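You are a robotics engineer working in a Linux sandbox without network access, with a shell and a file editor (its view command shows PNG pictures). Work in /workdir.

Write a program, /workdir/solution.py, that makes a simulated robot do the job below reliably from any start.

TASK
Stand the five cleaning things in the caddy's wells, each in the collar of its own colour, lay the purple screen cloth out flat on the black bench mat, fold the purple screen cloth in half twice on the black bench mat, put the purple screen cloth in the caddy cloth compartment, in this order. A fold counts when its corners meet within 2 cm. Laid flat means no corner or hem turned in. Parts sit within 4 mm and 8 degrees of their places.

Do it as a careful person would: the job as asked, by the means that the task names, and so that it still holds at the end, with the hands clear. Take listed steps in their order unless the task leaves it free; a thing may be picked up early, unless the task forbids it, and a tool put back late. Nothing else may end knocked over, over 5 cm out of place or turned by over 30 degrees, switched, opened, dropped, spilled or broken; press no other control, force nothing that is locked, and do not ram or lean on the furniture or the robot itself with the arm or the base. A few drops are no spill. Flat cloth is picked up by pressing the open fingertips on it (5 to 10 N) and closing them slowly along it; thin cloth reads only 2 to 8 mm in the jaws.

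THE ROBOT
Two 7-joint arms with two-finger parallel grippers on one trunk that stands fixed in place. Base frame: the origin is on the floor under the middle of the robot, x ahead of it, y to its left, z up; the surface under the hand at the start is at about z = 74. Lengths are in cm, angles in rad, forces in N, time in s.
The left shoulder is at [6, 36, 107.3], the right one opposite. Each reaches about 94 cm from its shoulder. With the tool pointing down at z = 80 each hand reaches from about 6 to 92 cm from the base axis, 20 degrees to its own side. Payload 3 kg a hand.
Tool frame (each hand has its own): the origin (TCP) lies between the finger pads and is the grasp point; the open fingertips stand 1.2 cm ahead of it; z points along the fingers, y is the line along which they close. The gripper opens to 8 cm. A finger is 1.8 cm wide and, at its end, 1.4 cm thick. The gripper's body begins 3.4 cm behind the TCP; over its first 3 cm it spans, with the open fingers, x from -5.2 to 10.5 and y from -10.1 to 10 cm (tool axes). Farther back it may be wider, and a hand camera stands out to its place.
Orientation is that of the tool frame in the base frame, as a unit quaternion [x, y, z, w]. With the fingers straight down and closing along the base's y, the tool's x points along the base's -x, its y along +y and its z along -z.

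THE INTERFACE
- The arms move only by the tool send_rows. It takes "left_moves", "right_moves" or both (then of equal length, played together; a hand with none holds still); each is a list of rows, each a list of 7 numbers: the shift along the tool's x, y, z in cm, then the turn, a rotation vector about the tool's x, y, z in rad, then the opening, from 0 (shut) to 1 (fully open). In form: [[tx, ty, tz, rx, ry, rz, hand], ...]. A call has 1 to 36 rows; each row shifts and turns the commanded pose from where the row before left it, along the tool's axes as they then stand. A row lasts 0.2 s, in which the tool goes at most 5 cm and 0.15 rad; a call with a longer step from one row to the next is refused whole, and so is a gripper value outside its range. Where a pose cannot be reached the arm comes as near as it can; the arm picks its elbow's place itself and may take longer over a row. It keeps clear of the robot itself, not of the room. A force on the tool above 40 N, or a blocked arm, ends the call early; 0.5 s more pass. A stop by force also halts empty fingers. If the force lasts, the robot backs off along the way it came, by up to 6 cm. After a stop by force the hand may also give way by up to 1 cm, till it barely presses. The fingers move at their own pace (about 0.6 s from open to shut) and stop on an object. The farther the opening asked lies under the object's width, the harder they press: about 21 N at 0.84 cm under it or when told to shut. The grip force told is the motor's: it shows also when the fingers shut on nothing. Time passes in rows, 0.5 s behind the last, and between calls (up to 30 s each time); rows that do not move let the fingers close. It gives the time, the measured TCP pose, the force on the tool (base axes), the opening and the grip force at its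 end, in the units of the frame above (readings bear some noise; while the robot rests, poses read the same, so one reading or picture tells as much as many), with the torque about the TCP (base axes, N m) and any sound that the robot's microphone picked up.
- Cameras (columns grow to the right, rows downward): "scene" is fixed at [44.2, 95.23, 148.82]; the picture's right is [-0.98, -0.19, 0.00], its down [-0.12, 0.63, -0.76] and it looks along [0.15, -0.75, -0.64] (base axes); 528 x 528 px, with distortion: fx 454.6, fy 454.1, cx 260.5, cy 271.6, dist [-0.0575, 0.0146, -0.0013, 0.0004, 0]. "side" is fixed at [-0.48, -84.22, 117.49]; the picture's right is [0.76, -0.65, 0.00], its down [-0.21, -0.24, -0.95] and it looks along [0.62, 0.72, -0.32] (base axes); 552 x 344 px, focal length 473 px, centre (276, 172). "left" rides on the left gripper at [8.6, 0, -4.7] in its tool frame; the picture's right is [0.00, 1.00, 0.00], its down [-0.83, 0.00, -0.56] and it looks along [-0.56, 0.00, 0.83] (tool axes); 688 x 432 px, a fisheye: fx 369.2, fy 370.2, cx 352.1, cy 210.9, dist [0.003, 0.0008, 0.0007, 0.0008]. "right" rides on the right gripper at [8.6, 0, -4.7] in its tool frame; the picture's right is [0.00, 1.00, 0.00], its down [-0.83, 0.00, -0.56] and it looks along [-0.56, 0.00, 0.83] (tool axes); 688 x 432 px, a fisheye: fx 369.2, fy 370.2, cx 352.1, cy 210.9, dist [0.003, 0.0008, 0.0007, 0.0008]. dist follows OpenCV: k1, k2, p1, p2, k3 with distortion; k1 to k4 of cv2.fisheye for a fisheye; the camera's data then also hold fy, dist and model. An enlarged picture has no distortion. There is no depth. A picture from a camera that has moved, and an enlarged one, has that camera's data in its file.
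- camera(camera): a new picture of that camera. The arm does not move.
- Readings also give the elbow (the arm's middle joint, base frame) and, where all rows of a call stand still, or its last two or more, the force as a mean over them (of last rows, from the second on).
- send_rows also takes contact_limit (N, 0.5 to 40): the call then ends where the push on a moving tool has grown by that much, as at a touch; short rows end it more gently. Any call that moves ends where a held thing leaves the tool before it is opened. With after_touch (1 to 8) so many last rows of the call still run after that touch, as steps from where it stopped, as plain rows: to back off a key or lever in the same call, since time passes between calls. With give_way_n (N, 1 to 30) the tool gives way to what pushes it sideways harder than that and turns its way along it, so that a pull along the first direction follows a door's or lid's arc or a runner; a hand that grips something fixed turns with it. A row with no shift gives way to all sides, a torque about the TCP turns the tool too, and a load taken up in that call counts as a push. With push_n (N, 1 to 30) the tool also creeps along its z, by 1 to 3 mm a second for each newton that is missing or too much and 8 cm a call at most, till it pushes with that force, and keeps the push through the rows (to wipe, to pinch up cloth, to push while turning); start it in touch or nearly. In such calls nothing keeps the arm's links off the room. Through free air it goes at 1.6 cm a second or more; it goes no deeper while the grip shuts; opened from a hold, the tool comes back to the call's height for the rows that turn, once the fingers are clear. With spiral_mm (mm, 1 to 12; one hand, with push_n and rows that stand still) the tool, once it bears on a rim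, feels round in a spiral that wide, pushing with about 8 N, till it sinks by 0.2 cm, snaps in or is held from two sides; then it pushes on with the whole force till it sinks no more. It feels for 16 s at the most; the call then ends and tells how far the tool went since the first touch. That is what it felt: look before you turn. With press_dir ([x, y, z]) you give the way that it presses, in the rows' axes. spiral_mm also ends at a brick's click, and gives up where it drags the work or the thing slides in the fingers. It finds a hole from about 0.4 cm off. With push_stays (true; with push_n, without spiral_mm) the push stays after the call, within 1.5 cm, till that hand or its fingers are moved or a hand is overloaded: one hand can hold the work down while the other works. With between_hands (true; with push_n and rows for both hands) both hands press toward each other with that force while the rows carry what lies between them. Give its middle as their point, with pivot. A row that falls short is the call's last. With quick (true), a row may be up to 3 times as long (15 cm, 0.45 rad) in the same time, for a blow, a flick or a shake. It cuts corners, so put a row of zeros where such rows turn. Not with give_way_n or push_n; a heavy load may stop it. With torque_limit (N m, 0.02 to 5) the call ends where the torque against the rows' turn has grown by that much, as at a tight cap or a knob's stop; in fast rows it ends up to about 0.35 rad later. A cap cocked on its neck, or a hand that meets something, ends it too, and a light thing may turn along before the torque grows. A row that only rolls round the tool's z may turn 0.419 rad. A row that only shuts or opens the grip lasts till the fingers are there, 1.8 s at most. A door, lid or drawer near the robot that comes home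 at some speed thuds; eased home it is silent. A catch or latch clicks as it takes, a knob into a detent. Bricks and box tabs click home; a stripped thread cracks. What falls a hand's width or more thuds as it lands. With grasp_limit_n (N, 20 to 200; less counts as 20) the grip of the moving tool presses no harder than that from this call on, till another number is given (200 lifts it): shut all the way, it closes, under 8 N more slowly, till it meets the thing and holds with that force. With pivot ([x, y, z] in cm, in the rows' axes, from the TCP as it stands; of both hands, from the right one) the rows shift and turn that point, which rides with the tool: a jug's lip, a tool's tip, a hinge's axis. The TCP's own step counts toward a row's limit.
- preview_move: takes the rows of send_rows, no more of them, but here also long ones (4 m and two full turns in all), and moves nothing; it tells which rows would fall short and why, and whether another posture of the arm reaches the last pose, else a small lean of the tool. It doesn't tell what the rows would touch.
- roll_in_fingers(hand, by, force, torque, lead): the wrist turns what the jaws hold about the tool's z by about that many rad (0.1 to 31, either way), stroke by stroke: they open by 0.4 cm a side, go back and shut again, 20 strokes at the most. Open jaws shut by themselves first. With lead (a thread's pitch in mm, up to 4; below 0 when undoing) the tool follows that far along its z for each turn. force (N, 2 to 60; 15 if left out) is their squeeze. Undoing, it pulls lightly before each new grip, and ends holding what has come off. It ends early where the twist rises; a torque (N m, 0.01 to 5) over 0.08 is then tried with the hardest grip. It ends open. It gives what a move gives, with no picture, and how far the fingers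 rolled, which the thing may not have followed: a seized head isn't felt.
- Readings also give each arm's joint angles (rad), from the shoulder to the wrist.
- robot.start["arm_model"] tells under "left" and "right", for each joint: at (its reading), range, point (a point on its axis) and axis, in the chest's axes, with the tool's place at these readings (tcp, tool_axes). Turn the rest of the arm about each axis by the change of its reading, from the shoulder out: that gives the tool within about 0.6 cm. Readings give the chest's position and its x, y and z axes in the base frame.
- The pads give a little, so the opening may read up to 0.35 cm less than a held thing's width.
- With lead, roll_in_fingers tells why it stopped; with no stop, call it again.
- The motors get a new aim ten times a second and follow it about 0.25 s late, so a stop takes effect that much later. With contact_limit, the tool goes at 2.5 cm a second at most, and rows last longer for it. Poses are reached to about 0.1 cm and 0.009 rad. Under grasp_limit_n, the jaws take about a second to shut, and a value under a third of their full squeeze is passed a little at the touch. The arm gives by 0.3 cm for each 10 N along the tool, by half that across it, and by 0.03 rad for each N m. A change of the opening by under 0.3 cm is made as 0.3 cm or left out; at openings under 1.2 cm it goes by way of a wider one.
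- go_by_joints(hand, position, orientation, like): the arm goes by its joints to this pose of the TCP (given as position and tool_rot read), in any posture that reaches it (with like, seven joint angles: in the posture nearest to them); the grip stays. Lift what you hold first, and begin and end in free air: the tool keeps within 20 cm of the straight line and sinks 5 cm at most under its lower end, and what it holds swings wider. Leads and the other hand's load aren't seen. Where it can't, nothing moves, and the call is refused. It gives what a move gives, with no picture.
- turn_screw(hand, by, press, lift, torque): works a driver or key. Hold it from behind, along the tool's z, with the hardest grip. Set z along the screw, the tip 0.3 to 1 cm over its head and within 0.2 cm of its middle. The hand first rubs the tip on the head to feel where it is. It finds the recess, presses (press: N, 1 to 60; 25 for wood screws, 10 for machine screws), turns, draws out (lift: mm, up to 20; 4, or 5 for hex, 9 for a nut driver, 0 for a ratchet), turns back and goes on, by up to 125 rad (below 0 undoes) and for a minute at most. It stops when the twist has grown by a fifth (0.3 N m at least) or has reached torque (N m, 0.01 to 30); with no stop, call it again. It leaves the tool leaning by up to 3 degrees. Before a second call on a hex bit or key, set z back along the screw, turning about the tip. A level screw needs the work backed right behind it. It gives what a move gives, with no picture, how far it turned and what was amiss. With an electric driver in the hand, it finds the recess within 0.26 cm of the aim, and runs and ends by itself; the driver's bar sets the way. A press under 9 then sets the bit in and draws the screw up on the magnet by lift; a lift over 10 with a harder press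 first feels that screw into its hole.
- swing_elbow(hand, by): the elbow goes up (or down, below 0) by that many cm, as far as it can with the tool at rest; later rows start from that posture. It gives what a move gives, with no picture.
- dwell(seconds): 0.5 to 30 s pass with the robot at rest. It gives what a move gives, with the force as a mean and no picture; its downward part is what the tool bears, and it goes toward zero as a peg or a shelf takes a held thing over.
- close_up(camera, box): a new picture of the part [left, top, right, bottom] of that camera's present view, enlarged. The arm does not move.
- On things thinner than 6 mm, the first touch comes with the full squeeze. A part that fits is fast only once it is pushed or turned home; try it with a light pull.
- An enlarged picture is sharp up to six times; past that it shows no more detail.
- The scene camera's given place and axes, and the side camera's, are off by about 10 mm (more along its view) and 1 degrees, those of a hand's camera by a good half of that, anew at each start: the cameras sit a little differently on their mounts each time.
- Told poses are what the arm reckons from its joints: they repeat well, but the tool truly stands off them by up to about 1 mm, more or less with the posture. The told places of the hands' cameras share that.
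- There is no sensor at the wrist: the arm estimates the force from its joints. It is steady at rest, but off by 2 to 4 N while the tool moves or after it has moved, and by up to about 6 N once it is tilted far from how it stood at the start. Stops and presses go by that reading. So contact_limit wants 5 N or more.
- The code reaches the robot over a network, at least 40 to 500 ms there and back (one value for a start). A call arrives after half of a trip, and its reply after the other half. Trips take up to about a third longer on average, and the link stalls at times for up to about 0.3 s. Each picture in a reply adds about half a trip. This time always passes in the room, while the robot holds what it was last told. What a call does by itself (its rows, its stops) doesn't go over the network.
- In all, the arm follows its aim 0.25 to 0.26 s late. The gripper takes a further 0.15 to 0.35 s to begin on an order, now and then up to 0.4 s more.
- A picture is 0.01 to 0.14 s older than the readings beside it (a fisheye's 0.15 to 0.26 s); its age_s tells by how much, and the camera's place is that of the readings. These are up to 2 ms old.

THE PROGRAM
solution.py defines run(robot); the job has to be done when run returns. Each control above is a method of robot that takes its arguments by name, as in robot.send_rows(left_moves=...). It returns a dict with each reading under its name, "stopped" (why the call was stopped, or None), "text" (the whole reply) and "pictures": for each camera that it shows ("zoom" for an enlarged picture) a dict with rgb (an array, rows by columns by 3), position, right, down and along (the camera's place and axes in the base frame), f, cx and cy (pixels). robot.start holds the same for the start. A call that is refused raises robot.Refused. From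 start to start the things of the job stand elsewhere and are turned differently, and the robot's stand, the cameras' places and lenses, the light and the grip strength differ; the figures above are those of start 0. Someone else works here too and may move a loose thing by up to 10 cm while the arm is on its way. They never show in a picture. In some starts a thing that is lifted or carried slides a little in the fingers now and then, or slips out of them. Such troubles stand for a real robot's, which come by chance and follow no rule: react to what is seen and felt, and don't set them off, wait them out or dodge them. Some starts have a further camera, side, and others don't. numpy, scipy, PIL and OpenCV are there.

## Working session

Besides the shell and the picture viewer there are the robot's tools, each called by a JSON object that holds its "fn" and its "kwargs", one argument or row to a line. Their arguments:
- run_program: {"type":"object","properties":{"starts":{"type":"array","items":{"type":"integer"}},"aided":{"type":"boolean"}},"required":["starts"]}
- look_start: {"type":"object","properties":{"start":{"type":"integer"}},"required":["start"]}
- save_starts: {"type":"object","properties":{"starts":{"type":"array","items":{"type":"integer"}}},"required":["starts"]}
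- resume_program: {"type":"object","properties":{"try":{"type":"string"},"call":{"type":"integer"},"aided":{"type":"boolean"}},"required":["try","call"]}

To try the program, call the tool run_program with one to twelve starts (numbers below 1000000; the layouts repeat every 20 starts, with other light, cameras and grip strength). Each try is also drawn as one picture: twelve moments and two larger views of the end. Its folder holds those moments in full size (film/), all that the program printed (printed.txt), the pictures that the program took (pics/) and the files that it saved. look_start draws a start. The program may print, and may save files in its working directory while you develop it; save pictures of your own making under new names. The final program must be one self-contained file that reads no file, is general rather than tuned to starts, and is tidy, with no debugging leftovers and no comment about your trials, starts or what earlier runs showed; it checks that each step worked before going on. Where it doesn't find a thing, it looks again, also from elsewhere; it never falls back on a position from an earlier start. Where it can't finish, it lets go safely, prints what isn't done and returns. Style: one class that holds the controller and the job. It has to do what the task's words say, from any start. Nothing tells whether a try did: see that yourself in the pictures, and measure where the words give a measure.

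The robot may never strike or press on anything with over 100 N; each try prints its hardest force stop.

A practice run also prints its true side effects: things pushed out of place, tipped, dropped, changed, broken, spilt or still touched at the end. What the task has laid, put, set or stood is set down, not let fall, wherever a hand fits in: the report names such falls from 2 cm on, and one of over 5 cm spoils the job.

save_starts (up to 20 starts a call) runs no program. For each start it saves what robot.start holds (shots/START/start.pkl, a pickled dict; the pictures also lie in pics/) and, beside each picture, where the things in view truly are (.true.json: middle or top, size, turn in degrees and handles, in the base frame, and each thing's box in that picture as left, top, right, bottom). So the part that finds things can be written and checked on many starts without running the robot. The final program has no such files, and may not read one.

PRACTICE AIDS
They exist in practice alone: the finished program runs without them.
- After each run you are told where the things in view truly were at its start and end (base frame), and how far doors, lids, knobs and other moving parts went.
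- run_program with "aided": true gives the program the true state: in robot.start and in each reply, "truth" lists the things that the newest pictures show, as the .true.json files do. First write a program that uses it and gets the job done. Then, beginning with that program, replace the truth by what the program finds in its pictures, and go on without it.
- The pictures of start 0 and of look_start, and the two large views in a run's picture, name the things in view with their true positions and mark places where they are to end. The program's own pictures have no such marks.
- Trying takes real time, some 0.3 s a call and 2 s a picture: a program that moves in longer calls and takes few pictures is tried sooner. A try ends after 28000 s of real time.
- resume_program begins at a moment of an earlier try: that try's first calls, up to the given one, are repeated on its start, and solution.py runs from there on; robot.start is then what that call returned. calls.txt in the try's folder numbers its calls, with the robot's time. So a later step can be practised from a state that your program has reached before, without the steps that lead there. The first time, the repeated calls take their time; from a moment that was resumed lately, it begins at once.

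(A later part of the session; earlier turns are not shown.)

```bash
cd /workdir && cat src/00_head.py src/10_geom.py src/20_motion.py
```

```text
"""Stock the screen-care caddy: five things into their wells, then spread, fold and stow the cloth."""
import re
from types import SimpleNamespace

import cv2
import numpy as np
from scipy import ndimage
from scipy.optimize import least_squares
from scipy.spatial.distance import cdist
from scipy.spatial.transform import Rotation

HANDS = ("left", "right")
SIDE = {"left": 1.0, "right": -1.0}
UP = np.array([0.0, 0.0, 1.0])
BENCH = 74.0                      # height of the bench top
TIP = 1.2                         # fingertips ahead of the TCP
MAT = np.array([45.5, 58.0])      # depth and width of the bench mat
FRONT = 25.5                      # from the mat's middle to the bench's front edge
WALL = 31.5                       # from the mat's middle to the wall behind the bench
EDGES = ((0, -1), (0, 1), (1, -1), (1, 1))

COLLAR_TOP = 77.1
WELL_FLOOR = 74.5
WELL_ROW = 9.85                   # from the caddy's middle to its row of wells
CADDY = np.array([25.6, 20.0])
COMPARTMENT = -2.6                # from the caddy's middle to that of its cloth compartment

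# The five things, in the order in which the hand still fits in between them. hue and spread are
# in degrees; shape lists (height, radius) from the foot up and is coloured up to `painted`; grip
# is the height at which the thing is held and width its width there; well is the place of its
# well along the row and collar the radius of its collar.
THINGS = {
    "green polish jar": SimpleNamespace(
        hue=142, spread=45, pale=0.2, shape=[(0, 1.88), (4.3, 1.88), (5.8, 1.9)],
        heel=0.2, label=(1.6, 3.9), painted=4.4, grip=5.0, width=3.8, well=-0.17, collar=2.06),
    "yellow swab tube": SimpleNamespace(
        hue=43, spread=11, pale=0.42, shape=[(0, 1.13), (6.9, 1.13), (8.0, 1.15)],
        heel=0.17, label=(3.5, 5.7), painted=6.8, grip=7.6, width=2.3, well=-4.23, collar=1.36),
    "red screen brush": SimpleNamespace(
        hue=1, spread=10, pale=0.42, shape=[(0, 0.92), (5.3, 0.92), (5.6, 0.82), (6.6, 0.82), (8.0, 1.05), (9.0, 0.5)],
        heel=0.17, label=(0, 0), painted=5.68, grip=7.7, width=2.1, well=3.61, collar=1.16),
    "orange dust blower": SimpleNamespace(
        hue=19, spread=8, pale=0.45,
        shape=[(0, 1.32), (3.5, 1.32), (4.6, 1.69), (6.2, 1.69), (7.7, 0.6), (7.75, 0.48), (10.4, 0.22)],
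        heel=0.17, label=(0, 0), painted=7.7, grip=9.2, width=0.9, well=-7.76, collar=1.6),
    "blue screen spray": SimpleNamespace(
        hue=221, spread=11, pale=0.45,
        shape=[(0, 1.58), (7.5, 1.58), (8.5, 0.97), (9.7, 0.95), (9.75, 0.63), (11.0, 0.63)],
        heel=0.17, label=(3.2, 5.5), painted=8.47, grip=9.8, width=1.9, well=7.39, collar=1.8),
}
CLOTH = 31.4                      # side of the square cloth
SLANT = 53.0                      # heading in which the twice folded cloth is laid on the mat
CELL = 0.2                        # of the maps of the cloth
PURPLE = SimpleNamespace(hue=279, spread=28, pale=0.2)

# Points inside a gripper's body, its camera and its wrist, in the tool's axes.
HAND_BODY = np.array([[x, y, z] for x in (-2, 2) for y in np.linspace(-8.5, 8.5, 6) for z in (-5, -9)]
                     + [[8.6, 0, -5], [6, 0, -9], [-5, 0, -12], [2, 0, -14], [-2, 0, -19], [2, 0, -19]], float)

Unfinished = RuntimeError           # raised where a step cannot be completed


class Job:
    """The arm controller, the vision and the steps of the job."""

    def __init__(self, robot):
        self.robot = robot
        self.state = dict(robot.start)
        self.shoulder = {h: np.add(self.state["chest position"], self.state["arm_model"][h]["point"][0]) for h in HANDS}
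        self.opening = {h: min(1.0, self.state[h + "_grip_width"] / 8) for h in HANDS}
        self.drift = {h: 0.0 for h in HANDS}
        self.mount = {h: np.zeros(6) for h in HANDS}
        self.balance = {h: np.ones(3) for h in HANDS}
        self.mat = None
        self.caddy = None
        self.seen = {}
        self.last_place = {}
        self.stocked = []
        self.cloth_place = None
        self.heap = np.zeros((0, 3))

    # ------------------------------------------------------------------ geometry

    @staticmethod
    def check(condition, trouble):
        if not condition:
            raise Unfinished(trouble)

    @staticmethod
    def unit(v):
        v = np.asarray(v, float)
        return v / np.maximum(np.linalg.norm(v, axis=-1, keepdims=True), 1e-9)

    @staticmethod
    def heading(degrees):
        return np.array([np.cos(np.radians(degrees)), np.sin(np.radians(degrees))])

    @staticmethod
    def bearing(v):
        return float(np.degrees(np.arctan2(v[1], v[0])))

    @staticmethod
    def wrap(degrees, period=360.0):
        return (degrees + period / 2) % period - period / 2

    @staticmethod
    def tool(yaw=0.0, pitch=0.0, roll=0.0):
        """Tool axes for a stance. At zero the fingers point down and close along y, with the camera
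        on the robot's side; pitch leans the fingers away from the camera, roll leans them along y."""
        turn = Rotation.from_euler("ZYX", [yaw, -pitch, roll], degrees=True).as_matrix()
        return turn @ np.diag([-1.0, 1.0, -1.0])

    @classmethod
    def placed(cls, frame, x, y):
        """Base coordinates of a point given in a level frame (x, y, turn in degrees)."""
        along = cls.heading(frame[2])
        return np.asarray(frame[:2]) + np.multiply.outer(x, along) + np.multiply.outer(y, [-along[1], along[0]])

    def on_mat(self, x, y):
        return self.placed(self.mat, x, y)

    @staticmethod
    def at_height(points, height):
        points = np.asarray(points, float)[..., :2]
        return np.concatenate([points, np.full_like(points[..., :1], height)], -1)

    # ------------------------------------------------------------------ arms

    def call(self, name, **arguments):
        reply = getattr(self.robot, name)(**arguments)
        self.state.update(reply)
        return reply

    def position(self, hand):
        return np.array(self.state[hand + "_position"], float)

    def orientation(self, hand):
        return Rotation.from_quat(self.state[hand + "_tool_rot"]).as_matrix()

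    def width(self, hand):
        return float(self.state[hand + "_grip_width"])

    def force(self, hand):
        return np.array(self.state[hand + "_wrist_force"], float)

    def azimuth(self, hand, position):
        return self.bearing(np.asarray(position)[:2] - self.shoulder[hand][:2])

    def stance(self, hand):
        """The tool's (yaw, pitch, roll), with the yaw counted as far as the wrist is wound."""
        axes = self.orientation(hand) @ np.diag([-1.0, 1.0, -1.0])
        yaw, pitch, roll = Rotation.from_matrix(axes).as_euler("ZYX", degrees=True)
        wound = self.azimuth(hand, self.position(hand)) + SIDE[hand] * np.degrees(self.state[hand + "_joint angles"][6])
        return np.array([wound + self.wrap(yaw - wound), -pitch, roll])

    def reaches(self, hand, position, stance, margin=0.0):
        """Whether the arm is long enough for this pose and its wrist turns that far."""
        along = self.tool(*stance)[:, 2]
        flange = np.asarray(position) - 20.7 * along - self.shoulder[hand]
        ahead = flange @ along
        stretch = np.hypot(ahead, np.linalg.norm(flange - ahead * along) - 8.8)
        wound = SIDE[hand] * (stance[0] - self.azimuth(hand, position))
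        return 23.3 < stretch < 70.6 - margin and -195 < wound < 105

    def track(self, step, turn, paths):
        """Each hand's (position, stance, opening) row by row along waypoints of that form, from where it is.
        None, or an item left out, keeps the former value."""
        tracks = {h: [(self.position(h), self.stance(h), self.opening[h])] for h in HANDS}
        for k in range(max(len(path) for path in paths.values())):
            now, goal, count = {h: tracks[h][-1] for h in HANDS}, {}, 1
            for h in HANDS:
                path = paths.get(h, [(None,)])
                position, stance, opening = (*path[min(k, len(path) - 1)], None, None)[:3]
                goal[h] = (now[h][0] if position is None else np.array(position, float),
                           now[h][1] if stance is None else np.array([*stance, 0.0, 0.0][:3]),
                           now[h][2] if opening is None else float(np.clip(opening, 0, 1)))
                swing = np.abs(goal[h][1] - now[h][1])
                needed = max(np.linalg.norm(goal[h][0] - now[h][0]) / step, np.hypot(swing[1], swing[0] + swing[2]) / turn)
                count = max(count, int(np.ceil(needed - 1e-6)))
            for h in HANDS:
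                positions, stances = (np.linspace(now[h][i], goal[h][i], count + 1)[1:] for i in (0, 1))
                tracks[h] += [(position, stance, goal[h][2]) for position, stance in zip(positions, stances)]
        return tracks

    def move(self, step=3.8, turn=7.0, rest=0, options=None, **paths):
        """Lead one or both hands through waypoints; returns why the arm stopped early, or None."""
        tracks = {h: [(position, self.tool(*stance), opening) for position, stance, opening in track + track[-1:] * rest]
                  for h, track in self.track(step, turn, paths).items()}
        gaps = [cdist(*(position + HAND_BODY @ axes.T for position, axes, _ in poses)).min() for poses in zip(*tracks.values())]
        self.check(min(gaps) > min(6.0, gaps[0] - 0.3), "the hands would have met")
        done, misses = 0, 0
        while done < len(gaps) - 1:
            rows = {h: self.rows(h, tracks[h][done + 1:done + 37]) for h in paths}
            if misses > 4 or any(np.linalg.norm(r[0][:3]) > 4.95 or np.linalg.norm(r[0][3:6]) > 0.149 for r in rows.values()):
                return "out of reach"
            if self.send(rows, **(options or {})):
                return self.state["stopped"]
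            short = re.search(r"out of reach.*?row (\d+)", self.state["text"])
            done, misses = done + (int(short[1]) if short else 36), misses + bool(short)
        for hand in [] if options else paths:
            self.raise_elbow(hand)
        return None

    def rows(self, hand, poses):
        """The rows that take a hand from where it is through poses (position, axes, opening)."""
        starts = [(self.position(hand), self.orientation(hand)), *poses]
        return [[*((position - start[0]) @ start[1]).tolist(), *Rotation.from_matrix(start[1].T @ axes).as_rotvec().tolist(), opening]
                for start, (position, axes, opening) in zip(starts, poses)]

    def send(self, rows, **options):
        """Play rows for one or both hands; returns why they were stopped, or None."""
        self.opening.update({h: r[-1][6] for h, r in rows.items()})
        return self.call("send_rows", **{h + "_moves": r for h, r in rows.items()}, **options)["stopped"]

    def go(self, hand, position, stance=None, opening=None, **how):
        return self.move(**{hand: [(position, stance, opening)]}, **how)

    def arrived(self, hand, position, stance, within):
        off = Rotation.from_matrix(self.orientation(hand).T @ self.tool(*stance)).magnitude()
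        return np.linalg.norm(self.position(hand) - position) < within and off < 0.005 + within / 10

    def settle(self, hand, position, stance):
        """Close the last millimetres to a pose; returns whether the arm got there."""
        for _ in range(3):
            if not self.arrived(hand, position, stance, 0.07):
                self.go(hand, position, stance, step=1.0)
        return self.arrived(hand, position, stance, 0.2)

    def travel(self, hand, position, stance, opening=None, level=92.0):
        """Go to a pose by a way that stays above everything on the bench."""
        here = self.position(hand)
        level = max(min(here[2], position[2]), min(level, max(here[2], position[2])), 89.0)
        path = [(self.at_height(here, level),)] if here[2] < level - 0.5 else []
        path += [(self.at_height(position, max(level, position[2])), stance, opening)]
        path += [(position,)] if position[2] < level - 1e-6 else []
        return self.move(rest=1, **{hand: path})

    def repose(self, name, **arguments):
        """Ask for a change of posture, which the robot may refuse; returns whether it was made."""
        try:
            return not self.call(name, **arguments)["stopped"]
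        except self.robot.Refused:
            return False

    def raise_elbow(self, hand):
        """Swing the elbow back up where it has drifted aside."""
        drift = abs(self.state[hand + "_joint angles"][2])
        if drift > max(0.5, self.drift[hand] + 0.25) and self.position(hand)[2] > 77.0:
            self.repose("swing_elbow", hand=hand, by=10.0)
            self.drift[hand] = abs(self.state[hand + "_joint angles"][2])
        self.drift[hand] = min(self.drift[hand], drift)

    def twist(self, hand):
        """How far the upper arm or the forearm is rolled out of the arm's plain posture."""
        angles = np.abs(self.state[hand + "_joint angles"])
        return max(angles[2], 0.7 * angles[4])

    def park(self, hand, opening=1.0):
        """Take a hand up and aside, and give its arm the plain posture."""
        place = np.array([max(self.mat[0] - 22, 42), SIDE[hand] * 40, 104.0])
        if np.linalg.norm(self.position(hand) - place) > 2:
            self.travel(hand, place, (0, 0), opening)
        if self.twist(hand) > 0.35:
            self.repose("go_by_joints", hand=hand, position=place.tolist(), orientation=[0.0, 1.0, 0.0, 0.0],
                        like=[0.0, -0.35, 0.0, 2.5, 0.0, 1.0, 0.0])

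    def use(self, hand):
        """Get an empty hand ready for work, with the other one out of its way."""
        self.park(HANDS[hand == "left"])
        if self.twist(hand) > 1.1:
            self.park(hand)
```

```bash
cd /workdir && cat src/30_camera.py src/40_things.py
```

```text
    # ------------------------------------------------------------------ cameras

    def view(self, camera, picture):
        axes = Rotation.from_matrix(np.array([picture["right"], picture["down"], picture["along"]]).T).as_matrix()
        return SimpleNamespace(
            camera=camera, rgb=np.asarray(picture["rgb"]), origin=np.array(picture["position"], float), axes=axes,
            focal=np.array([picture["f"], picture.get("fy", picture["f"])], float),
            centre=np.array([picture["cx"], picture["cy"]], float),
            gap=self.state.get(camera + "_grip_width"), model=picture.get("model"), dist=np.array(picture.get("dist", [0.0] * 5), float))

    def look(self, camera):
        return self.view(camera, self.call("camera", camera=camera)["pictures"][camera])

    def camera_pose(self, view, mount=None):
        """Place and axes of a view's camera, with the error of its mount taken out."""
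        mount = self.mount.get(view.camera, np.zeros(6)) if mount is None else mount
        return view.origin + view.axes @ mount[:3], view.axes @ Rotation.from_rotvec(mount[3:]).as_matrix()

    def project(self, view, points, mount=None):
        origin, axes = self.camera_pose(view, mount)
        local = (np.asarray(points, float) - origin) @ axes
        off_axis = np.maximum(np.hypot(local[..., 0], local[..., 1]), 1e-9)
        if view.model == "fisheye":
            angle = np.arctan2(off_axis, local[..., 2])
            radius = angle * np.polyval([*view.dist[3::-1], 1.0], angle ** 2)
        else:
            radius = np.minimum(off_axis / np.maximum(local[..., 2], 1e-3), 3.0)
            radius = radius * np.polyval([view.dist[1], view.dist[0], 1.0], radius ** 2)
        return local[..., :2] * (radius / off_axis)[..., None] * view.focal + view.centre

    def rays(self, view, pixels):
        flat = (np.asarray(pixels, float) - view.centre) / view.focal
        radius = np.maximum(np.linalg.norm(flat, axis=-1), 1e-9)
        terms = view.dist[3::-1] if view.model == "fisheye" else view.dist[1::-1]
        true = radius
        for _ in range(5):
            true = radius / np.polyval([*terms, 1.0], true ** 2)
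        angle = true if view.model == "fisheye" else np.arctan(true)
        local = np.concatenate([flat * (np.sin(angle) / radius)[..., None], np.cos(angle)[..., None]], -1)
        return local @ self.camera_pose(view)[1].T

    def on_level(self, view, pixels, height=BENCH):
        """Where the pixels' rays meet a level plane."""
        origin, rays = self.camera_pose(view)[0], self.rays(view, pixels)
        return origin + rays * ((height - origin[2]) / np.minimum(rays[..., 2:], -1e-3))

    @staticmethod
    def in_picture(view, pixels, margin=2):
        size = np.array(view.rgb.shape[1::-1])
        return np.all((pixels >= margin) & (pixels <= size - 1 - margin), axis=-1)

    @staticmethod
    def sample(image, pixels):
        pixels = np.asarray(pixels, float)
        return ndimage.map_coordinates(image, [pixels[..., 1], pixels[..., 0]], order=1, mode="nearest")

    def clear_of_fingers(self, view, pixels):
        """Pixels that lie in the picture and outside the part of it that the fingers may fill."""
        across, down = np.moveaxis((pixels - view.centre) / view.focal, -1, 0)
        beyond = np.abs(across) - np.arctan(view.gap / 20) + 0.1
        fingers = (down > 0.34 - 0.0175 * view.gap) & (beyond > 0) & (beyond < 0.55)
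        return self.in_picture(view, pixels) & ~fingers

    def from_above(self, view, image, low, high, cell, height=BENCH):
        """The image as a map of a level plane (rows along x, columns along y) and the part of it seen."""
        x, y = np.meshgrid(np.arange(low[0], high[0], cell), np.arange(low[1], high[1], cell), indexing="ij")
        pixels = self.project(view, np.stack([x, y, np.full_like(x, height)], -1)).astype(np.float32)
        return cv2.remap(image, pixels, None, cv2.INTER_LINEAR), self.clear_of_fingers(view, pixels)

    @staticmethod
    def grey(view):
        return view.rgb.astype(np.float32).mean(axis=2)

    # ------------------------------------------------------------------ the mat and the cameras' mounts

    def find_mat(self, views):
        """Middle and turn of the dark rectangle with a light border; also how well it matches."""
        low, high, cell = np.array([15.0, -70.0]), np.array([115.0, 70.0]), 0.5
        total = count = 0.0
        for view in views:
            level, seen = self.from_above(view, np.log(self.grey(view) + 10), low, high, cell)
            total, count = total + level * seen, count + seen
        seen = (count > 0).astype(np.float32)
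        level = (total / np.maximum(count, 1)).astype(np.float32)
        best = (-np.inf, None)
        span = np.arange(-76, 77) * cell
        for turn in range(-12, 13, 3):
            along = self.heading(turn)
            local = [np.add.outer(span * along[0], span * along[1]), np.add.outer(-span * along[1], span * along[0])]
            score = 0.0
            for axis, sign in EDGES:
                beyond = sign * local[axis] - MAT[axis] / 2
                beside = np.abs(local[1 - axis]) < MAT[1 - axis] / 2
                means, shares = [], []
                for middle in (1.2, -1.2):
                    band = ((np.abs(beyond - middle) < 1.1) & beside).astype(np.float32)
                    share, light = (cv2.filter2D(m, -1, band / band.sum(), borderType=cv2.BORDER_CONSTANT)
                                    for m in (seen, level))
                    means.append(light / np.maximum(share, 1e-3))
                    shares.append(np.clip(3 * share, 0, 1))
                score = score + np.minimum(*shares) * (np.tanh(1.5 * (means[0] - means[1])) - 0.25)
            cell_index = np.unravel_index(score.argmax(), score.shape)
            if score[cell_index] > best[0]:
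                best = (score[cell_index], np.array([*(low + np.array(cell_index) * cell), turn]))
        return best[1], best[0]

    def mat_edges(self, view, reach):
        """Pixels on the mat's outline, found within reach (cm) of where it is expected, and their edges."""
        grey = cv2.GaussianBlur(self.grey(view), (0, 0), 0.8)
        found, edges = [], []
        for edge, (axis, sign) in enumerate(EDGES):
            local = np.zeros((2, 50, 41))
            local[axis] = sign * (MAT[axis] / 2 + np.linspace(-reach, reach, 41))
            local[1 - axis] = np.linspace(-1, 1, 50)[:, None] * (MAT[1 - axis] / 2 - 2)
            pixels = self.project(view, np.dstack([self.on_mat(*local), np.full((50, 41), BENCH)]))
            for line, profile in zip(pixels, self.sample(grey, pixels)):
                dark, light = profile[:5].mean(), profile[-5:].mean()
                rising = np.flatnonzero(np.diff((profile > (dark + light) / 2).astype(int)))
                if len(rising) == 1 and light > 1.5 * dark and self.clear_of_fingers(view, line).all():
                    k = rising[0]
                    share = ((dark + light) / 2 - profile[k]) / (profile[k + 1] - profile[k])
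                    found.append(line[k] + share * (line[k + 1] - line[k]))
                    edges.append(edge)
        return np.reshape(found, (-1, 2)), np.array(edges, int)

    def fit_mounts(self, views):
        """Fit the mat's place and both cameras' mounts to the mat's outline in all views."""
        prior = np.array([0.5, 0.5, 0.5, 0.012, 0.012, 0.012] * 2)

        def misfit(values):
            self.mat = values[:3]
            self.mount = {"left": values[4:10], "right": values[10:16]}
            along = self.heading(self.mat[2])
            normals = np.array([-along, along, [along[1], -along[0]], [-along[1], along[0]]])
            parts = [values[4:] / prior * 0.3]
            for view, (pixels, edges) in zip(views, outlines):
                points = self.on_level(view, pixels)
                beyond = np.sum((points[:, :2] - self.mat[:2]) * normals[edges], 1) - MAT[edges // 2] / 2 - values[3]
                parts.append(beyond * 300 / np.linalg.norm(points - view.origin, axis=1))
            return np.concatenate(parts)

        values = np.concatenate([self.mat, [0.0], self.mount["left"], self.mount["right"]])
        for reach in (2.5, 1.2, 0.8):
            outlines = [self.mat_edges(view, reach) for view in views]
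            values = least_squares(misfit, values, loss="soft_l1", x_scale=np.r_[1, 1, 1, 1, prior]).x
        errors = misfit(values)[12:]
        return float(np.median(np.abs(errors))) if len(errors) > 100 else np.inf

    def survey(self):
        """Find the mat, then calibrate both hand cameras on its outline from several poses."""
        for x, y, z, pitch in ((52, 20, 108, -15), (46, 22, 118, -8), (58, 26, 116, -15)):
            self.move(rest=1, **{h: [([x, SIDE[h] * y, z], (0, pitch), 1.0)] for h in HANDS})
            views = [self.look(h) for h in HANDS]
            self.mat, match = self.find_mat(views)
            if match > 1.0 and self.fit_mounts(views) < 0.6:
                break
        else:
            raise Unfinished("the bench mat was not found")
        for x, y, z, yaw, pitch in ((-14, 22, 95, 45, -20), (-12, 20, 93, -50, -25), (-14, 23, 92, 0, -45),
                                    (-8, 22, 97, -10, 10)):
            self.move(rest=1, **{h: [([*self.on_mat(x, SIDE[h] * y), z], (SIDE[h] * yaw, pitch))]
                                 for h in HANDS})
            views += [self.look(h) for h in HANDS]
        if self.fit_mounts(views) > 0.6:
            raise Unfinished("the hand cameras could not be calibrated")
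        grid = self.at_height(self.on_mat(*np.meshgrid(np.linspace(-20, 20, 30), np.linspace(-26, 26, 30))), BENCH)
        for view in views[:2]:
            pixels = self.project(view, grid)
            columns, rows = pixels[self.clear_of_fingers(view, pixels)].astype(int).T
            neutral = np.median(view.rgb[rows, columns], axis=0)
            self.balance[view.camera] = neutral.mean() / neutral
        return views

    # ------------------------------------------------------------------ seeing the five things

    def balanced(self, view):
        return (view.rgb * (self.balance.get(view.camera, np.ones(3)) / 255)).astype(np.float32)

    def coloured(self, view, colour):
        """Mask of the pixels that have this colour."""
        hue, strength, light = cv2.split(cv2.cvtColor(cv2.GaussianBlur(self.balanced(view), (0, 0), 0.9),
                                                      cv2.COLOR_RGB2HSV))
        mask = (np.abs(self.wrap(hue - colour.hue)) < colour.spread) & (strength > colour.pale)
        return (mask & (strength * light > 0.035)).astype(np.uint8)

    def tint(self, view, colour):
        """How much of this colour each pixel holds; zero for any grey."""
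        weights = np.cos(np.radians(colour.hue - np.array([0, 120, 240])))
        return cv2.GaussianBlur(self.balanced(view) @ weights.astype(np.float32), (0, 0), 0.8)

    def outline(self, view, thing, foot, axis, beyond=0.0):
        """Points on the outline of a thing's coloured part as the camera sees it, moved outward by beyond."""
        levels, radii = np.array(thing.shape).T
        eye = self.camera_pose(view)[0] - foot
        eye_level = eye @ axis
        near = self.unit(eye - eye_level * axis)
        distance = max(eye @ near, 1e-3)
        side = np.linspace(0.4, thing.painted - 0.4 - thing.label[1] + thing.label[0], 14)
        side = side + (side > thing.label[0]) * (thing.label[1] - thing.label[0])
        slope = (np.interp(side + 0.05, levels, radii) - np.interp(side - 0.05, levels, radii)) / 0.1
        graze = np.arccos(np.clip((np.interp(side, levels, radii) + slope * (eye_level - side)) / distance, -0.9, 0.9))
        arc = np.linspace(-0.9, 0.9, 15) * graze[0]
        height = np.concatenate([side, side, np.full(15, thing.heel), np.full(9, thing.painted)])
        angle = np.concatenate([graze, -graze, arc if eye_level > 0 else np.pi + arc, np.linspace(-0.9, 0.9, 9)])
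        outward = np.outer(np.cos(angle), near) + np.outer(np.sin(angle), np.cross(axis, near))
        points = foot + np.outer(height, axis) + np.interp(height, levels, radii)[:, None] * outward
        tangent = np.vstack([np.tile(axis, (28, 1)), np.cross(axis, outward[28:])])
        normal = self.unit(np.cross(tangent, points - foot - eye))
        away = np.vstack([outward[:28], 0.3 * outward[28:43] - axis, np.tile(axis, (9, 1))])
        return points + beyond * normal * np.sign(np.sum(normal * away, 1))[:, None]

    def trace(self, view, tint, thing, foot, axis, reach):
        """Where the colour ends near each outline point: pixels, normals (per cm) and whether found."""
        middle = self.project(view, self.outline(view, thing, foot, axis))
        normal = (self.project(view, self.outline(view, thing, foot, axis, 0.1)) - middle) / 0.1
        scale = np.maximum(np.linalg.norm(normal, axis=1), 1.0)
        reach = np.maximum(reach, 3.0 / scale)
        offsets = np.outer(reach, np.linspace(-1, 1, 25))
        lines = middle[:, None] + offsets[..., None] * normal[:, None]
        profile = self.sample(tint, lines)
        inner, outer = profile[:, :4].mean(1), profile[:, -4:].mean(1)
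        share = np.clip((profile - outer[:, None]) / np.maximum(inner - outer, 1e-3)[:, None], 0, 1)
        edge = ((share[:, 1:] + share[:, :-1]).mean(1) - 1) * reach
        found = (inner - outer > 0.04) & (outer < 0.45 * inner) & self.in_picture(view, lines).all(1)
        return middle + edge[:, None] * normal, normal / scale[:, None] ** 2, found

    def fit_pose(self, views, thing, pose_of, values, stiffness, reaches=(0.5, 0.3, 0.2)):
        """Fit the values of pose_of(values) -> (foot, axis) to the colour's edges; also the share that agrees."""
        tints = [self.tint(view, thing) for view in views]
        start = values = np.array(values, float)

        def misfit(trial):
            parts = [np.sum((self.project(view, self.outline(view, thing, *pose_of(trial))) - pixels) * normal, 1)[found]
                     for view, (pixels, normal, found) in zip(views, traces)]
            return np.concatenate([(trial - start) * stiffness, *parts])

        for reach in reaches:
            traces = [self.trace(view, tint, thing, *pose_of(values), reach) for view, tint in zip(views, tints)]
            values = least_squares(misfit, values, loss="cauchy", f_scale=reach / 5, max_nfev=25).x
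        return values, np.sum(np.abs(misfit(values)[len(start):]) < 0.1) / (52 * len(views))

    def resting(self, thing, values):
        """Foot and axis of a thing that stands at (x, y) or lies with its foot at (x, y) toward a heading."""
        floor = WELL_FLOOR if self.in_caddy(values[:2]) else BENCH
        if len(values) == 2:
            return self.at_height(values, floor), UP
        rise = (max(radius for _, radius in thing.shape) - thing.shape[0][1]) / 5.5
        return self.at_height(values[:2], floor + thing.shape[0][1]), self.unit([*self.heading(values[2]), rise])

    def in_caddy(self, points, margin=0.0):
        local = self.placed([0, 0, -self.caddy[2]], *(np.asarray(points)[..., :2] - self.caddy[:2]).T)
        return np.all(np.abs(local) < CADDY / 2 + margin, axis=-1)

    def on_bench(self, point):
        """Whether a point lies on the part of the bench that is worked on, and not behind the leaflet."""
        x, y = self.placed([0, 0, -self.mat[2]], *(point[:2] - self.mat[:2]))
        ahead, beside = self.placed([0, 0, -self.caddy[2]], *(point[:2] - self.caddy[:2]))
        return abs(x) < 33 and -57 < y < 68 and not (ahead > WELL_ROW + 5 and abs(beside) < 24)

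    def find_thing(self, view, name, near=None):
        """The best match of a thing in a view, standing or lying, or None; near is where it may still stand."""
        thing = THINGS[name]
        mask = self.coloured(view, thing)
        collar = self.well(thing) + (thing.collar + 0.6) * self.heading(np.arange(0, 360, 20)).T
        cv2.fillPoly(mask, [self.project(view, self.at_height(collar, COLLAR_TOP)).round().astype(np.int32)], 0)
        soft = cv2.GaussianBlur(mask.astype(np.float32), (0, 0), 1.0)
        shifts = self.at_height(np.stack(np.meshgrid(*[np.arange(-2.4, 2.5, 0.3)] * 2), -1).reshape(-1, 1, 2), 0.0)

        def shifted(guess):
            foot, axis = self.resting(thing, guess)
            inner, outer = (self.sample(soft, self.project(view, shifts + self.outline(view, thing, foot, axis, beyond))).mean(1)
                            for beyond in (-0.3, 0.3))
            return np.max(inner - outer), np.r_[guess[:2] + shifts[np.argmax(inner - outer), 0, :2], guess[2:]]

        guesses = [] if near is None else [shifted(near[:2])]
        _, _, stats, middles = cv2.connectedComponentsWithStats(cv2.dilate(mask, np.ones((5, 5), np.uint8)))
        for k in 1 + np.argsort(-stats[1:, cv2.CC_STAT_AREA])[:6]:
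            upright, lying = (self.on_level(view, middles[k], BENCH + h) for h in (thing.painted / 2, 1.5))
            size = stats[k, cv2.CC_STAT_AREA] * (np.linalg.norm(upright - view.origin) / view.focal[0]) ** 2
            if self.on_bench(upright) and 1.5 < size < 110:
                turned = [shifted(np.r_[lying[:2] - self.heading(a) * thing.painted / 2, a]) for a in range(0, 360, 12)]
                guesses += [shifted(upright[:2]), *sorted(turned, key=lambda guess: -guess[0])[:2]]
        best = None
        for contrast, guess in guesses:
            if contrast > 0.28:
                values, agree = self.fit_pose([view], thing, lambda v: self.resting(thing, v), guess,
                                              np.array([0.02, 0.02, 0.002])[:len(guess)])
                score = (agree + contrast) / 2 + (0.1 if len(guess) == 2 else 0.0)
                if score > (best.score if best else 0.48):
                    foot, axis = self.resting(thing, values)
                    best = SimpleNamespace(foot=foot, axis=axis, standing=len(guess) == 2, score=score)
        return best

    # ------------------------------------------------------------------ seeing the caddy

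    def well(self, thing, caddy=None):
        return self.placed(self.caddy if caddy is None else caddy, WELL_ROW, thing.well)

    def find_caddy(self, view):
        """Place the caddy by its five coloured collars; returns whether they were seen."""
        cell, low, high = 0.15, self.on_mat(-12, 18), self.on_mat(26, 68)
        maps = []
        for thing in THINGS.values():
            mask, seen = self.from_above(view, self.coloured(view, thing).astype(np.float32), low, high, cell, COLLAR_TOP)
            span = np.hypot(*np.meshgrid(*[np.arange(-20, 21) * cell] * 2)) - thing.collar
            ring, outside = np.abs(span) < 0.14, np.abs(span - 0.45) < 0.14
            maps.append(cv2.filter2D(mask * seen, -1, (ring / ring.sum() - outside / outside.sum()).astype(np.float32)))
        best = (0.0, None)
        for turn in np.arange(-30.0, 30.1, 1.5):
            offsets = [self.placed([0, 0, turn], 0.0, thing.well) / cell for thing in THINGS.values()]
            score = sum(ndimage.shift(m, -np.round(offset), order=0) for m, offset in zip(maps, offsets))
            index = np.unravel_index(score.argmax(), score.shape)
            if score[index] > best[0]:
                best = (score[index], np.array([*(low + np.array(index) * cell - WELL_ROW * self.heading(turn)), turn]))
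        if best[0] < 0.9:
            return False
        self.caddy = best[1]
        return self.fit_caddy(view, 1e-3)

    def fit_caddy(self, view, stiffness=0.3):
        """Refine the caddy's place on what shows of its collars; returns whether enough of them did."""
        caddy, things = self.caddy, list(THINGS.values())
        tints = [self.tint(view, thing) * cv2.dilate(self.coloured(view, thing), np.ones((7, 7), np.uint8))
                 for thing in things]
        spokes, offsets = self.heading(np.arange(0, 360, 10)).T, np.linspace(-0.42, 0.42, 15)

        def misfit(trial):
            return np.concatenate([np.linalg.norm(points - self.well(thing, trial), axis=1) - thing.collar
                                   for thing, points in zip(things, ridges)] + [[1e-3, 1e-3, stiffness] * (trial - self.caddy)])

        for _ in range(3):
            ridges = []
            for thing, tint in zip(things, tints):
                lines = self.well(thing, caddy) + spokes[:, None] * (thing.collar + offsets)[:, None]
                pixels = self.project(view, self.at_height(lines, COLLAR_TOP))
                profile = self.sample(tint, pixels)
                peak = profile.max(1)
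                good = (peak > 0.08) & (profile[:, [0, -1]].max(1) < 0.4 * peak) & self.in_picture(view, pixels).all(1)
                weight = np.maximum(profile - 0.5 * peak[:, None], 0)[good]
                ridges.append(np.einsum("ij,ijk->ik", weight / weight.sum(1, keepdims=True), lines[good]))
            caddy = least_squares(misfit, caddy, loss="cauchy", f_scale=0.06).x
        if np.sum(np.abs(misfit(caddy)[:-3]) < 0.1) < 12:
            return False
        self.caddy = caddy
        return True
```

```bash
cd /workdir && cat src/50_stock.py src/60_clothsee.py
```

```text
    # ------------------------------------------------------------------ keeping clear

    def surface(self, thing, foot, axis):
        """Points on the surface of a thing."""
        levels, radii = np.array(thing.shape).T
        heights = np.linspace(0, levels[-1], 9)
        across = self.unit(np.cross(axis, [0.6, 0.8, 0.1]))
        ring = self.heading(np.arange(0, 360, 45)).T @ [across, np.cross(axis, across)]
        return (foot + heights[:, None, None] * axis + np.interp(heights, levels, radii)[:, None, None] * ring).reshape(-1, 3)

    def fixtures(self):
        """Points on the wall, on the caddy's rim and on the leaflet that leans behind it."""
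        y, z = (a.ravel() for a in np.meshgrid(np.arange(-60.0, 70.0, 2.0), np.arange(0.0, 28.0, 2.0)))
        wall = np.column_stack([self.on_mat(np.full_like(y, WALL), y), BENCH + z])
        near = np.abs(y) < 36
        leaflet = np.column_stack([self.placed(self.caddy, WELL_ROW + 4.9 + 0.5 * z[near], y[near]), BENCH + z[near]])
        span = np.linspace(-0.5, 0.5, 26)
        rim = [self.placed(self.caddy, *(CADDY * np.column_stack(np.broadcast_arrays(x, y))).T)
               for x, y in ((span, -0.5), (span, 0.5), (-0.5, span), (0.5, span), (0.28, span))]
        return np.vstack([wall, leaflet, self.at_height(np.vstack(rim), COLLAR_TOP)])

    def neighbours(self, name):
        return {other: self.surface(THINGS[other], seen.foot, seen.axis) for other, seen in self.seen.items() if other != name}

    def clearance(self, position, stance, gap, points):
        """Distance from the points, and from the bench, to a hand whose fingers stand gap apart."""
        axes = self.tool(*stance)
        local = (points - position) @ axes
        boxes = (([-5.2, -10.1, -25.0], [10.5, 10.1, -3.4]), ([-0.9, -gap / 2 - 1.5, -3.4], [0.9, gap / 2 + 1.5, TIP]))
        beyond = [np.maximum(low - local, local - high) for low, high in np.array(boxes)]
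        distance = min(np.min(np.linalg.norm(np.maximum(b, 0), axis=1) + np.minimum(b.max(1), 0), initial=50) for b in beyond)
        return min(distance, position[2] - self.hang(stance) - BENCH)

    def hang(self, stance):
        """How far the gripper's body reaches below the TCP."""
        corners = np.array([[x, y, -3.4] for x in (-5.2, 10.5) for y in (-10.1, 10.1)])
        return -(corners @ self.tool(*stance)[2]).min()

    def grasps(self, hand, name, foot):
        """Stances for holding a thing that stands at foot, best first, each with what is in its way or None."""
        thing, position = THINGS[name], foot + THINGS[name].grip * UP
        others, fixed = self.neighbours(name), self.fixtures()
        options = []
        for pitch in (8, 20, 32, 44):
            for yaw in range(-90, 91, 15):
                if not self.reaches(hand, position, (yaw, pitch), 1.0):
                    continue
                room = {key: self.clearance(position, (yaw, pitch), thing.width + 2.4, points)
                        for key, points in (*others.items(), ("fixtures", fixed))}
                tightest = min(room, key=room.get)
                if room["fixtures"] > 0.5:
                    cloth = self.clearance(position, (yaw, pitch), thing.width + 2.4, self.heap)
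                    merit = min(room[tightest], 1.2) + 0.15 * min(cloth, 1.0) - pitch / 25 - abs(yaw) / 400
                    options.append((merit + 5 * (room[tightest] > 0.4), (yaw, pitch), None if room[tightest] > 0.4 else tightest))
        return [option[1:] for option in sorted(options, key=lambda option: -option[0])]

    def free_spot(self, name):
        """The place on the mat, within reach of both hands, that is farthest from everything else."""
        taken = np.vstack([self.fixtures(), self.heap, *self.neighbours(name).values()])[:, :2]
        spots = np.array([self.on_mat(x, y) for x in np.arange(-17.0, 6.0, 2.0) for y in np.arange(-22.0, 22.0, 2.0)])
        spots = spots[(np.abs(spots[:, 1]) < 15) & (spots[:, 0] > 44) & (spots[:, 0] < 68)]
        room = np.linalg.norm(spots[:, None] - taken, axis=2).min(1)
        return self.at_height(spots[np.argmax(np.minimum(room, 13) + 0.05 * spots[:, 1] - 0.02 * spots[:, 0])], BENCH)

    # ------------------------------------------------------------------ finding, taking and setting down

    def scan(self, hand):
        """Take a picture and note the things that it shows well."""
        view = self.look(hand)
        for name in THINGS:
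            found = None if name in self.stocked else self.find_thing(view, name, self.last_place.get(name))
            if found and (name not in self.seen or found.score > 0.75):
                self.seen[name] = found
        return view

    def note_heap(self, view):
        """Keep a rough dome over the crumpled cloth, to stay clear of it."""
        low, cell = self.on_mat(-30, -62), 1.0
        mask, seen = self.from_above(view, self.coloured(view, PURPLE), low, low + [60, 124], cell, BENCH + 3)
        depth = ndimage.distance_transform_edt(ndimage.binary_fill_holes(mask * seen)) * cell
        if np.count_nonzero(depth) > 60:
            self.heap = np.column_stack([low + np.argwhere(depth) * cell, BENCH + np.minimum(2.5 + 1.5 * depth[depth > 0], 9.5)])

    def outlooks(self, near):
        """Poses from which the hands' cameras see the whole bench, those nearest to a point first."""
        poses = [(hand, np.array([*self.on_mat(x, SIDE[hand] * y), 98.0]), (SIDE[hand] * yaw, 0)) for hand in HANDS
                 for x, y, yaw in ((-16, 30, 75), (-22, 42, 0), (-6, 44, 0), (2, 24, 50), (-14, 50, -60),
                                   (-20, 10, 0), (-4, 14, 0), (-10, 12, -60))]
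        poses = [pose for pose in poses if self.reaches(*pose)]
        return sorted(poses, key=lambda pose: np.linalg.norm(pose[1][:2] + 9 * self.heading(pose[2][0]) - near[:2]))

    def search(self, name, near):
        """Look over the bench until a thing is found."""
        for hand, position, stance in self.outlooks(near):
            if name in self.seen:
                return
            self.use(hand)
            self.travel(hand, position, stance, 1.0)
            self.note_heap(self.scan(hand))
        if name not in self.seen:
            raise Unfinished(f"the {name} was not found")

    def pick(self, hand, name, stance):
        """Grip a standing thing near its top. Returns its foot and axis in the tool's axes, or None."""
        thing, expected = THINGS[name], self.seen.pop(name).foot
        opening = (thing.width + 2.4) / 8
        level = 87.0 + max(self.hang(stance), TIP)
        back = (level - BENCH - thing.grip) * np.tan(np.radians(stance[1])) * self.heading(stance[0])
        self.use(hand)
        self.travel(hand, self.at_height(expected[:2] - back, level), stance, opening)
        self.scan(hand)
        found = self.seen.get(name)
        if not found or not found.standing or np.linalg.norm(found.foot - expected) > 1.5:
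            return None
        position = found.foot + thing.grip * UP
        top = self.at_height(position, found.foot[2] + thing.shape[-1][0] + TIP + 1.0)
        stopped = (self.move(step=2.0, **{hand: [(self.at_height(position, level), stance), (top,)]})
                   or self.go(hand, position, stance, step=0.5, rest=1, options={"contact_limit": 8}))
        found = self.find_thing(self.look(hand), name, found.foot)
        if not stopped and found and found.standing and np.linalg.norm(found.foot + thing.grip * UP - position) < 0.9:
            self.settle(hand, found.foot + thing.grip * UP, stance)
            self.move(**{hand: [(None, None, (thing.width + 0.8) / 8), (None, None, 0.0)]}, rest=4)
            if abs(self.width(hand) - thing.width) < max(0.5, 0.3 * thing.width):
                axes = self.orientation(hand)
                return SimpleNamespace(name=name, foot=(found.foot - self.position(hand)) @ axes, axis=UP @ axes)
        self.let_go(hand, opening)
        return None

    def let_go(self, hand, opening):
        """Open the fingers a little and lift the hand straight off."""
        self.move(**{hand: [(None, None, opening)]}, rest=3)
        self.go(hand, self.at_height(self.position(hand), 87.0 + max(self.hang(self.stance(hand)), TIP)), step=1.5)

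    def holding(self, hand, held):
        return self.width(hand) > 0.4 * THINGS[held.name].width

    def check_grip(self, hand, held, view):
        """Measure anew how a thing sits in the fingers; returns whether it was seen there."""
        axes, position = self.orientation(hand), self.position(hand)

        def pose_of(values):
            turn = Rotation.from_rotvec([values[3], values[4], 0.0])
            return position + axes @ (turn.apply(held.foot) + values[:3]), axes @ turn.apply(held.axis)

        values, agree = self.fit_pose([view], THINGS[held.name], pose_of, np.zeros(5), np.array([0.3, 0.5, 0.1, 5.0, 1.0]),
                                      (0.8, 0.5, 0.3, 0.2))
        foot, axis = pose_of(values)
        held.foot, held.axis = (foot - position) @ axes, axis @ axes
        return agree > 0.4

    def hand_for(self, held, foot, stance):
        """Where the TCP has to be for the held thing's foot to be at this point."""
        return foot - self.tool(*stance) @ held.foot

    def carry(self, hand, held, route, stance):
        """Carry a thing along a route, no higher than is needed; returns whether it is still held."""
        thing, start, first = THINGS[held.name], self.position(hand), self.stance(hand)
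        foot = self.foot_of(hand, held)
        points = np.vstack([self.fixtures(), self.heap, *self.neighbours(held.name).values()])
        corners = np.array([foot, *route])[:, :2]
        way = np.vstack([np.linspace(a, b, 16) for a, b in zip(corners, corners[1:])])
        close = np.linalg.norm(points[:, None, :2] - way, axis=2).min(1) < max(r for _, r in thing.shape) + 1.5
        level = max(route[-1][2], np.max(points[close, 2], initial=BENCH) + 1.2)
        stances = [*np.linspace(first, [*stance, 0.0][:3], 16), *[stance] * (len(way) - 16)]
        while level < 86 and min(self.clearance(self.hand_for(held, self.at_height(spot, level), s), s, thing.width, points)
                                 for spot, s in zip(way[1:], stances[1:])) < 0.8:
            level += 1.0
        path = [(self.hand_for(held, self.at_height(spot, level), stance), stance) for spot in route]
        stopped = (self.go(hand, start + (level - foot[2]) * UP, step=1.0)
                   or self.move(step=2.5, turn=6.0, rest=1, **{hand: [*path, (self.hand_for(held, route[-1], stance),)]}))
        return not stopped and self.holding(hand, held)

    def lower(self, hand, held, level, step):
        """Lower the held thing's foot to a level or until it touches; returns the height that it reached."""
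        for limit in (6, 8):
            height = self.foot_of(hand, held)[2]
            if height > level + 0.75 and not self.go(hand, self.position(hand) - (height - level) * UP, step=step,
                                                     options={"contact_limit": limit}):
                break
        return self.foot_of(hand, held)[2]

    def foot_of(self, hand, held):
        return self.position(hand) + self.orientation(hand) @ held.foot

    def set_down(self, hand, held):
        """Stand the held thing on a free part of the mat."""
        thing, spot, pitch = THINGS[held.name], self.free_spot(held.name), self.stance(hand)[1]
        stance = next((s for s, _ in self.grasps(hand, held.name, spot) if abs(s[1] - pitch) < 5), (0, pitch))
        if self.carry(hand, held, [spot + 1.5 * UP], stance):
            self.check_grip(hand, held, self.look(hand))
            self.lower(hand, held, BENCH - 0.4, 0.2)
        self.seen[held.name] = SimpleNamespace(foot=self.at_height(self.foot_of(hand, held), BENCH), axis=UP, standing=True)
        self.let_go(hand, (thing.width + 1.6) / 8)

    # ------------------------------------------------------------------ stocking the caddy

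    def insert(self, held):
        """Stand the thing that the left hand holds in its well; returns whether it went in."""
        thing, stance = THINGS[held.name], (self.caddy[2], self.stance("left")[1])
        hover = COLLAR_TOP + 0.9
        route = [self.at_height(self.placed(self.caddy, WELL_ROW - back, thing.well), hover) for back in (7.0, 0.0)]
        if not self.carry("left", held, route, stance):
            return False
        for nudge in ((0, 0), (0.2, 0), (-0.2, 0), (0, 0.2), (0, -0.2)):
            view = self.look("left")
            if not self.fit_caddy(view) or not self.check_grip("left", held, view):
                return False
            goal = self.at_height(self.well(thing) + nudge, COLLAR_TOP + 0.4)
            self.settle("left", self.hand_for(held, goal, stance), stance)
            if (self.lower("left", held, COLLAR_TOP - 0.8, 0.1) < COLLAR_TOP - 0.55
                    and self.lower("left", held, WELL_FLOOR - 0.3, 0.2) < WELL_FLOOR + 0.8):
                self.let_go("left", (self.width("left") + 0.7) / 8)
                return True
            self.go("left", self.hand_for(held, self.at_height(goal, hover), stance), step=0.5, rest=1)
        return False

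    def locate_caddy(self):
        for x, y, z in ((3, 42.5, 92), (0, 36, 94), (-4, 48, 94), (-8, 42.5, 96)):
            self.travel("left", np.array([*self.on_mat(x, y), z]), (0, 5), 1.0)
            if self.find_caddy(self.look("left")):
                return
        raise Unfinished("the caddy was not found")

    def advance(self, name, shift=False):
        """Do the next thing that brings a thing nearer to its well, or (shift) only out of the way."""
        self.search(name, self.last_place.get(name, self.mat))
        found = self.seen[name]
        self.last_place[name] = found.foot
        if not found.standing:
            raise Unfinished("lying")
        hand = "left" if found.foot[1] > -18 else "right"
        options = self.grasps(hand, name, found.foot)
        if not options:
            raise Unfinished(f"the {name} is out of reach")
        stance, blocker = options[0]
        if blocker and not shift:
            return self.advance(blocker, True)
        held = self.pick(hand, name, stance)
        if held and hand == "left" and not shift and stance[1] < 25 and self.insert(held):
            self.stocked.append(name)
            self.seen[name] = SimpleNamespace(foot=self.at_height(self.well(THINGS[name]), WELL_FLOOR), axis=UP, standing=True)
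        elif held and self.holding(hand, held):
            self.set_down(hand, held)
        elif held:
            self.let_go(hand, 0.5)

    def stock_caddy(self):
        self.locate_caddy()
        for name in THINGS:
            self.search(name, self.on_mat(-20, 42 if name[0] in "gr" else -42))
        for name in THINGS:
            for _ in range(10):
                if name not in self.stocked:
                    self.advance(name)

    # ------------------------------------------------------------------ seeing the cloth

    def cloth_shape(self, views, height=BENCH + 0.1):
        """The cloth's outline on the bench, counter-clockwise and evenly spaced, or None."""
        low = self.on_mat(-32, -62)
        cloth = clear = False
        for view in views:
            mask, seen = self.from_above(view, self.coloured(view, PURPLE).astype(np.float32), low, low + [64, 130], CELL, height)
            cloth, clear = cloth | (seen & (mask > 0.5)), clear | (seen & (mask <= 0.5))
        mask = ndimage.binary_opening(ndimage.binary_closing(cloth & ~clear, iterations=2))
        contours, _ = cv2.findContours(mask.astype(np.uint8), cv2.RETR_EXTERNAL, cv2.CHAIN_APPROX_NONE)
        contour = max(contours, key=cv2.contourArea, default=None)
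        if contour is None or cv2.contourArea(contour) * CELL ** 2 < 6:
            return None
        cells = contour[:, 0, ::-1]
        points = ndimage.gaussian_filter1d(low + cells * CELL, 1.2, axis=0, mode="wrap")
        if cv2.contourArea(points.astype(np.float32), oriented=True) < 0:
            points, cells = points[::-1], cells[::-1]
        sure = ~ndimage.binary_dilation(~(cloth | clear), iterations=3)[tuple(cells.T)]
        run = np.r_[0, np.cumsum(np.linalg.norm(np.diff(points, axis=0), axis=1))]
        even = np.arange(0, run[-1], CELL)
        points = np.column_stack([np.interp(even, run, column) for column in points.T])
        shape = SimpleNamespace(points=points, sure=np.interp(even, run, sure) > 0.99,
                                area=cv2.contourArea(contour) * CELL ** 2, middle=low + np.argwhere(mask).mean(0) * CELL)
        shape.corners = self.corners(shape)
        return shape

    def corners(self, shape):
        """The outline's pointed places, each with its two edges and how far it is from a flat right angle."""
        points, reach = shape.points, int(2.5 / CELL)
        before, after = points - np.roll(points, reach, 0), np.roll(points, -reach, 0) - points
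        turn = np.degrees(np.arctan2(before[:, 0] * after[:, 1] - before[:, 1] * after[:, 0], np.sum(before * after, 1)))
        found = []
        for k in np.flatnonzero((turn == ndimage.maximum_filter1d(turn, 2 * reach, mode="wrap")) & (turn > 35)):
            arcs = [(k + way * np.arange(int(0.7 / CELL), int(4.5 / CELL))) % len(points) for way in (1, -1)]
            if not shape.sure[np.r_[k, arcs[0][:12], arcs[1][:12]]].all():
                continue
            middles = np.array([points[arc].mean(0) for arc in arcs])
            edges = np.array([np.linalg.svd(points[arc] - middle)[2][0] for arc, middle in zip(arcs, middles)])
            edges *= np.sign(np.sum(edges * (middles - points[k]), 1))[:, None]
            normals = edges[:, ::-1] * [-1, 1]
            angle = np.degrees(np.arccos(np.clip(edges[0] @ edges[1], -1, 1)))
            if not 15 < angle < 150:
                continue
            tip = np.linalg.solve(normals, np.sum(normals * middles, 1))
            waviness = max(np.std((points[arc] - middle) @ normal) for arc, middle, normal in zip(arcs, middles, normals))
            blunt = np.linalg.norm(points - tip, axis=1).min()
            found.append(SimpleNamespace(tip=tip if blunt < 0.6 else points[k], edges=edges, inward=self.unit(edges.sum(0)),
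                                         angle=angle, index=k, flaw=abs(angle - 88) / 20 + waviness / 0.15 + blunt / 0.6))
        return found

    def rectangle(self, shape):
        """The least rectangle round an outline: its size and how much of it is filled; also the four
        points where the cloth's hems would meet, and how far the outline stays from each of them."""
        box = cv2.boxPoints(cv2.minAreaRect(shape.points.astype(np.float32))).astype(float)
        ends = box[np.argsort(box @ self.heading(self.mat[2]))].reshape(2, 2, 2)
        corners = np.array([end[np.argsort(-end[:, 1])] for end in ends])
        depth, width = corners[1, 0] - corners[0, 0], corners[0, 0] - corners[0, 1]
        size = np.linalg.norm([depth, width], axis=1)
        tips = []
        for corner in corners.reshape(4, 2):
            ways = self.unit([depth, width])
            ways *= np.sign(ways @ (box.mean(0) - corner))[:, None]
            local = (shape.points - corner) @ ways.T
            hems = [local[(np.abs(local[:, 1 - k] - 5.5) < 2) & (local[:, k] < size[k] / 2), k] for k in (0, 1)]
            tips.append(corner + [np.median(hem) if len(hem) else 0.0 for hem in hems] @ ways)
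        return SimpleNamespace(tips=np.array(tips), size=size, inward=self.unit(depth), leftward=self.unit(width),
                               middle=box.mean(0), filled=shape.area / size.prod(), shape=shape,
                               gaps=cdist(tips, shape.points).min(1))

    def side(self, box, way):
        """The middle of that side of a rectangle's cloth which faces a way."""
        offsets = box.shape.points - box.middle
        return box.middle + way * np.median((offsets @ way)[(np.abs(offsets @ [-way[1], way[0]]) < 3.5) & (offsets @ way > 0)])

    def layers(self, box, gap=1.1):
        """1, 2 or 4 where a rectangle is the cloth laid flat, or neatly folded once or twice; else 0."""
        for count, size, under, over, filled in ((1, (CLOTH, CLOTH), 0.5, 2.4, 0.93),
                                                 (2, (CLOTH / 2, CLOTH), 0.5, 1.5, 0.93),
                                                 (4, (CLOTH / 2, CLOTH / 2), 0.5, 1.8, 0.9)):
            excess = box.size - size
            if -under < excess.min() and excess.max() < over and box.filled > filled and box.gaps.max() < gap:
                return count
        return 0

    def trailing(self, shape, direction):
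        """The well formed corner that lies farthest in a direction."""
        extreme = np.max(shape.points @ direction)
        corners = [c for c in shape.corners if c.tip @ direction > extreme - 6 and c.angle < 125]
        self.check(corners, "no corner of the cloth lay free")
        return max(corners, key=lambda c: c.tip @ direction - 2 * c.flaw)

    def hem_ends(self, shape):
        """Two clean corners with a whole hem between them, the left one first, or None."""
        pairs = [(a, b) for a in shape.corners for b in shape.corners
                 if a.tip[1] > b.tip[1] and max(a.flaw, b.flaw) < 2.0 and abs(np.linalg.norm(a.tip - b.tip) - CLOTH) < 1.5
                 and self.can_pinch("left", a.tip) and self.can_pinch("right", b.tip)
                 and np.max(a.edges @ self.unit(b.tip - a.tip)) > 0.95 and np.max(b.edges @ self.unit(a.tip - b.tip)) > 0.95]
        return min(pairs, key=lambda pair: pair[0].flaw + pair[1].flaw + abs(pair[0].tip[0] - pair[1].tip[0]) / 15, default=None)
```

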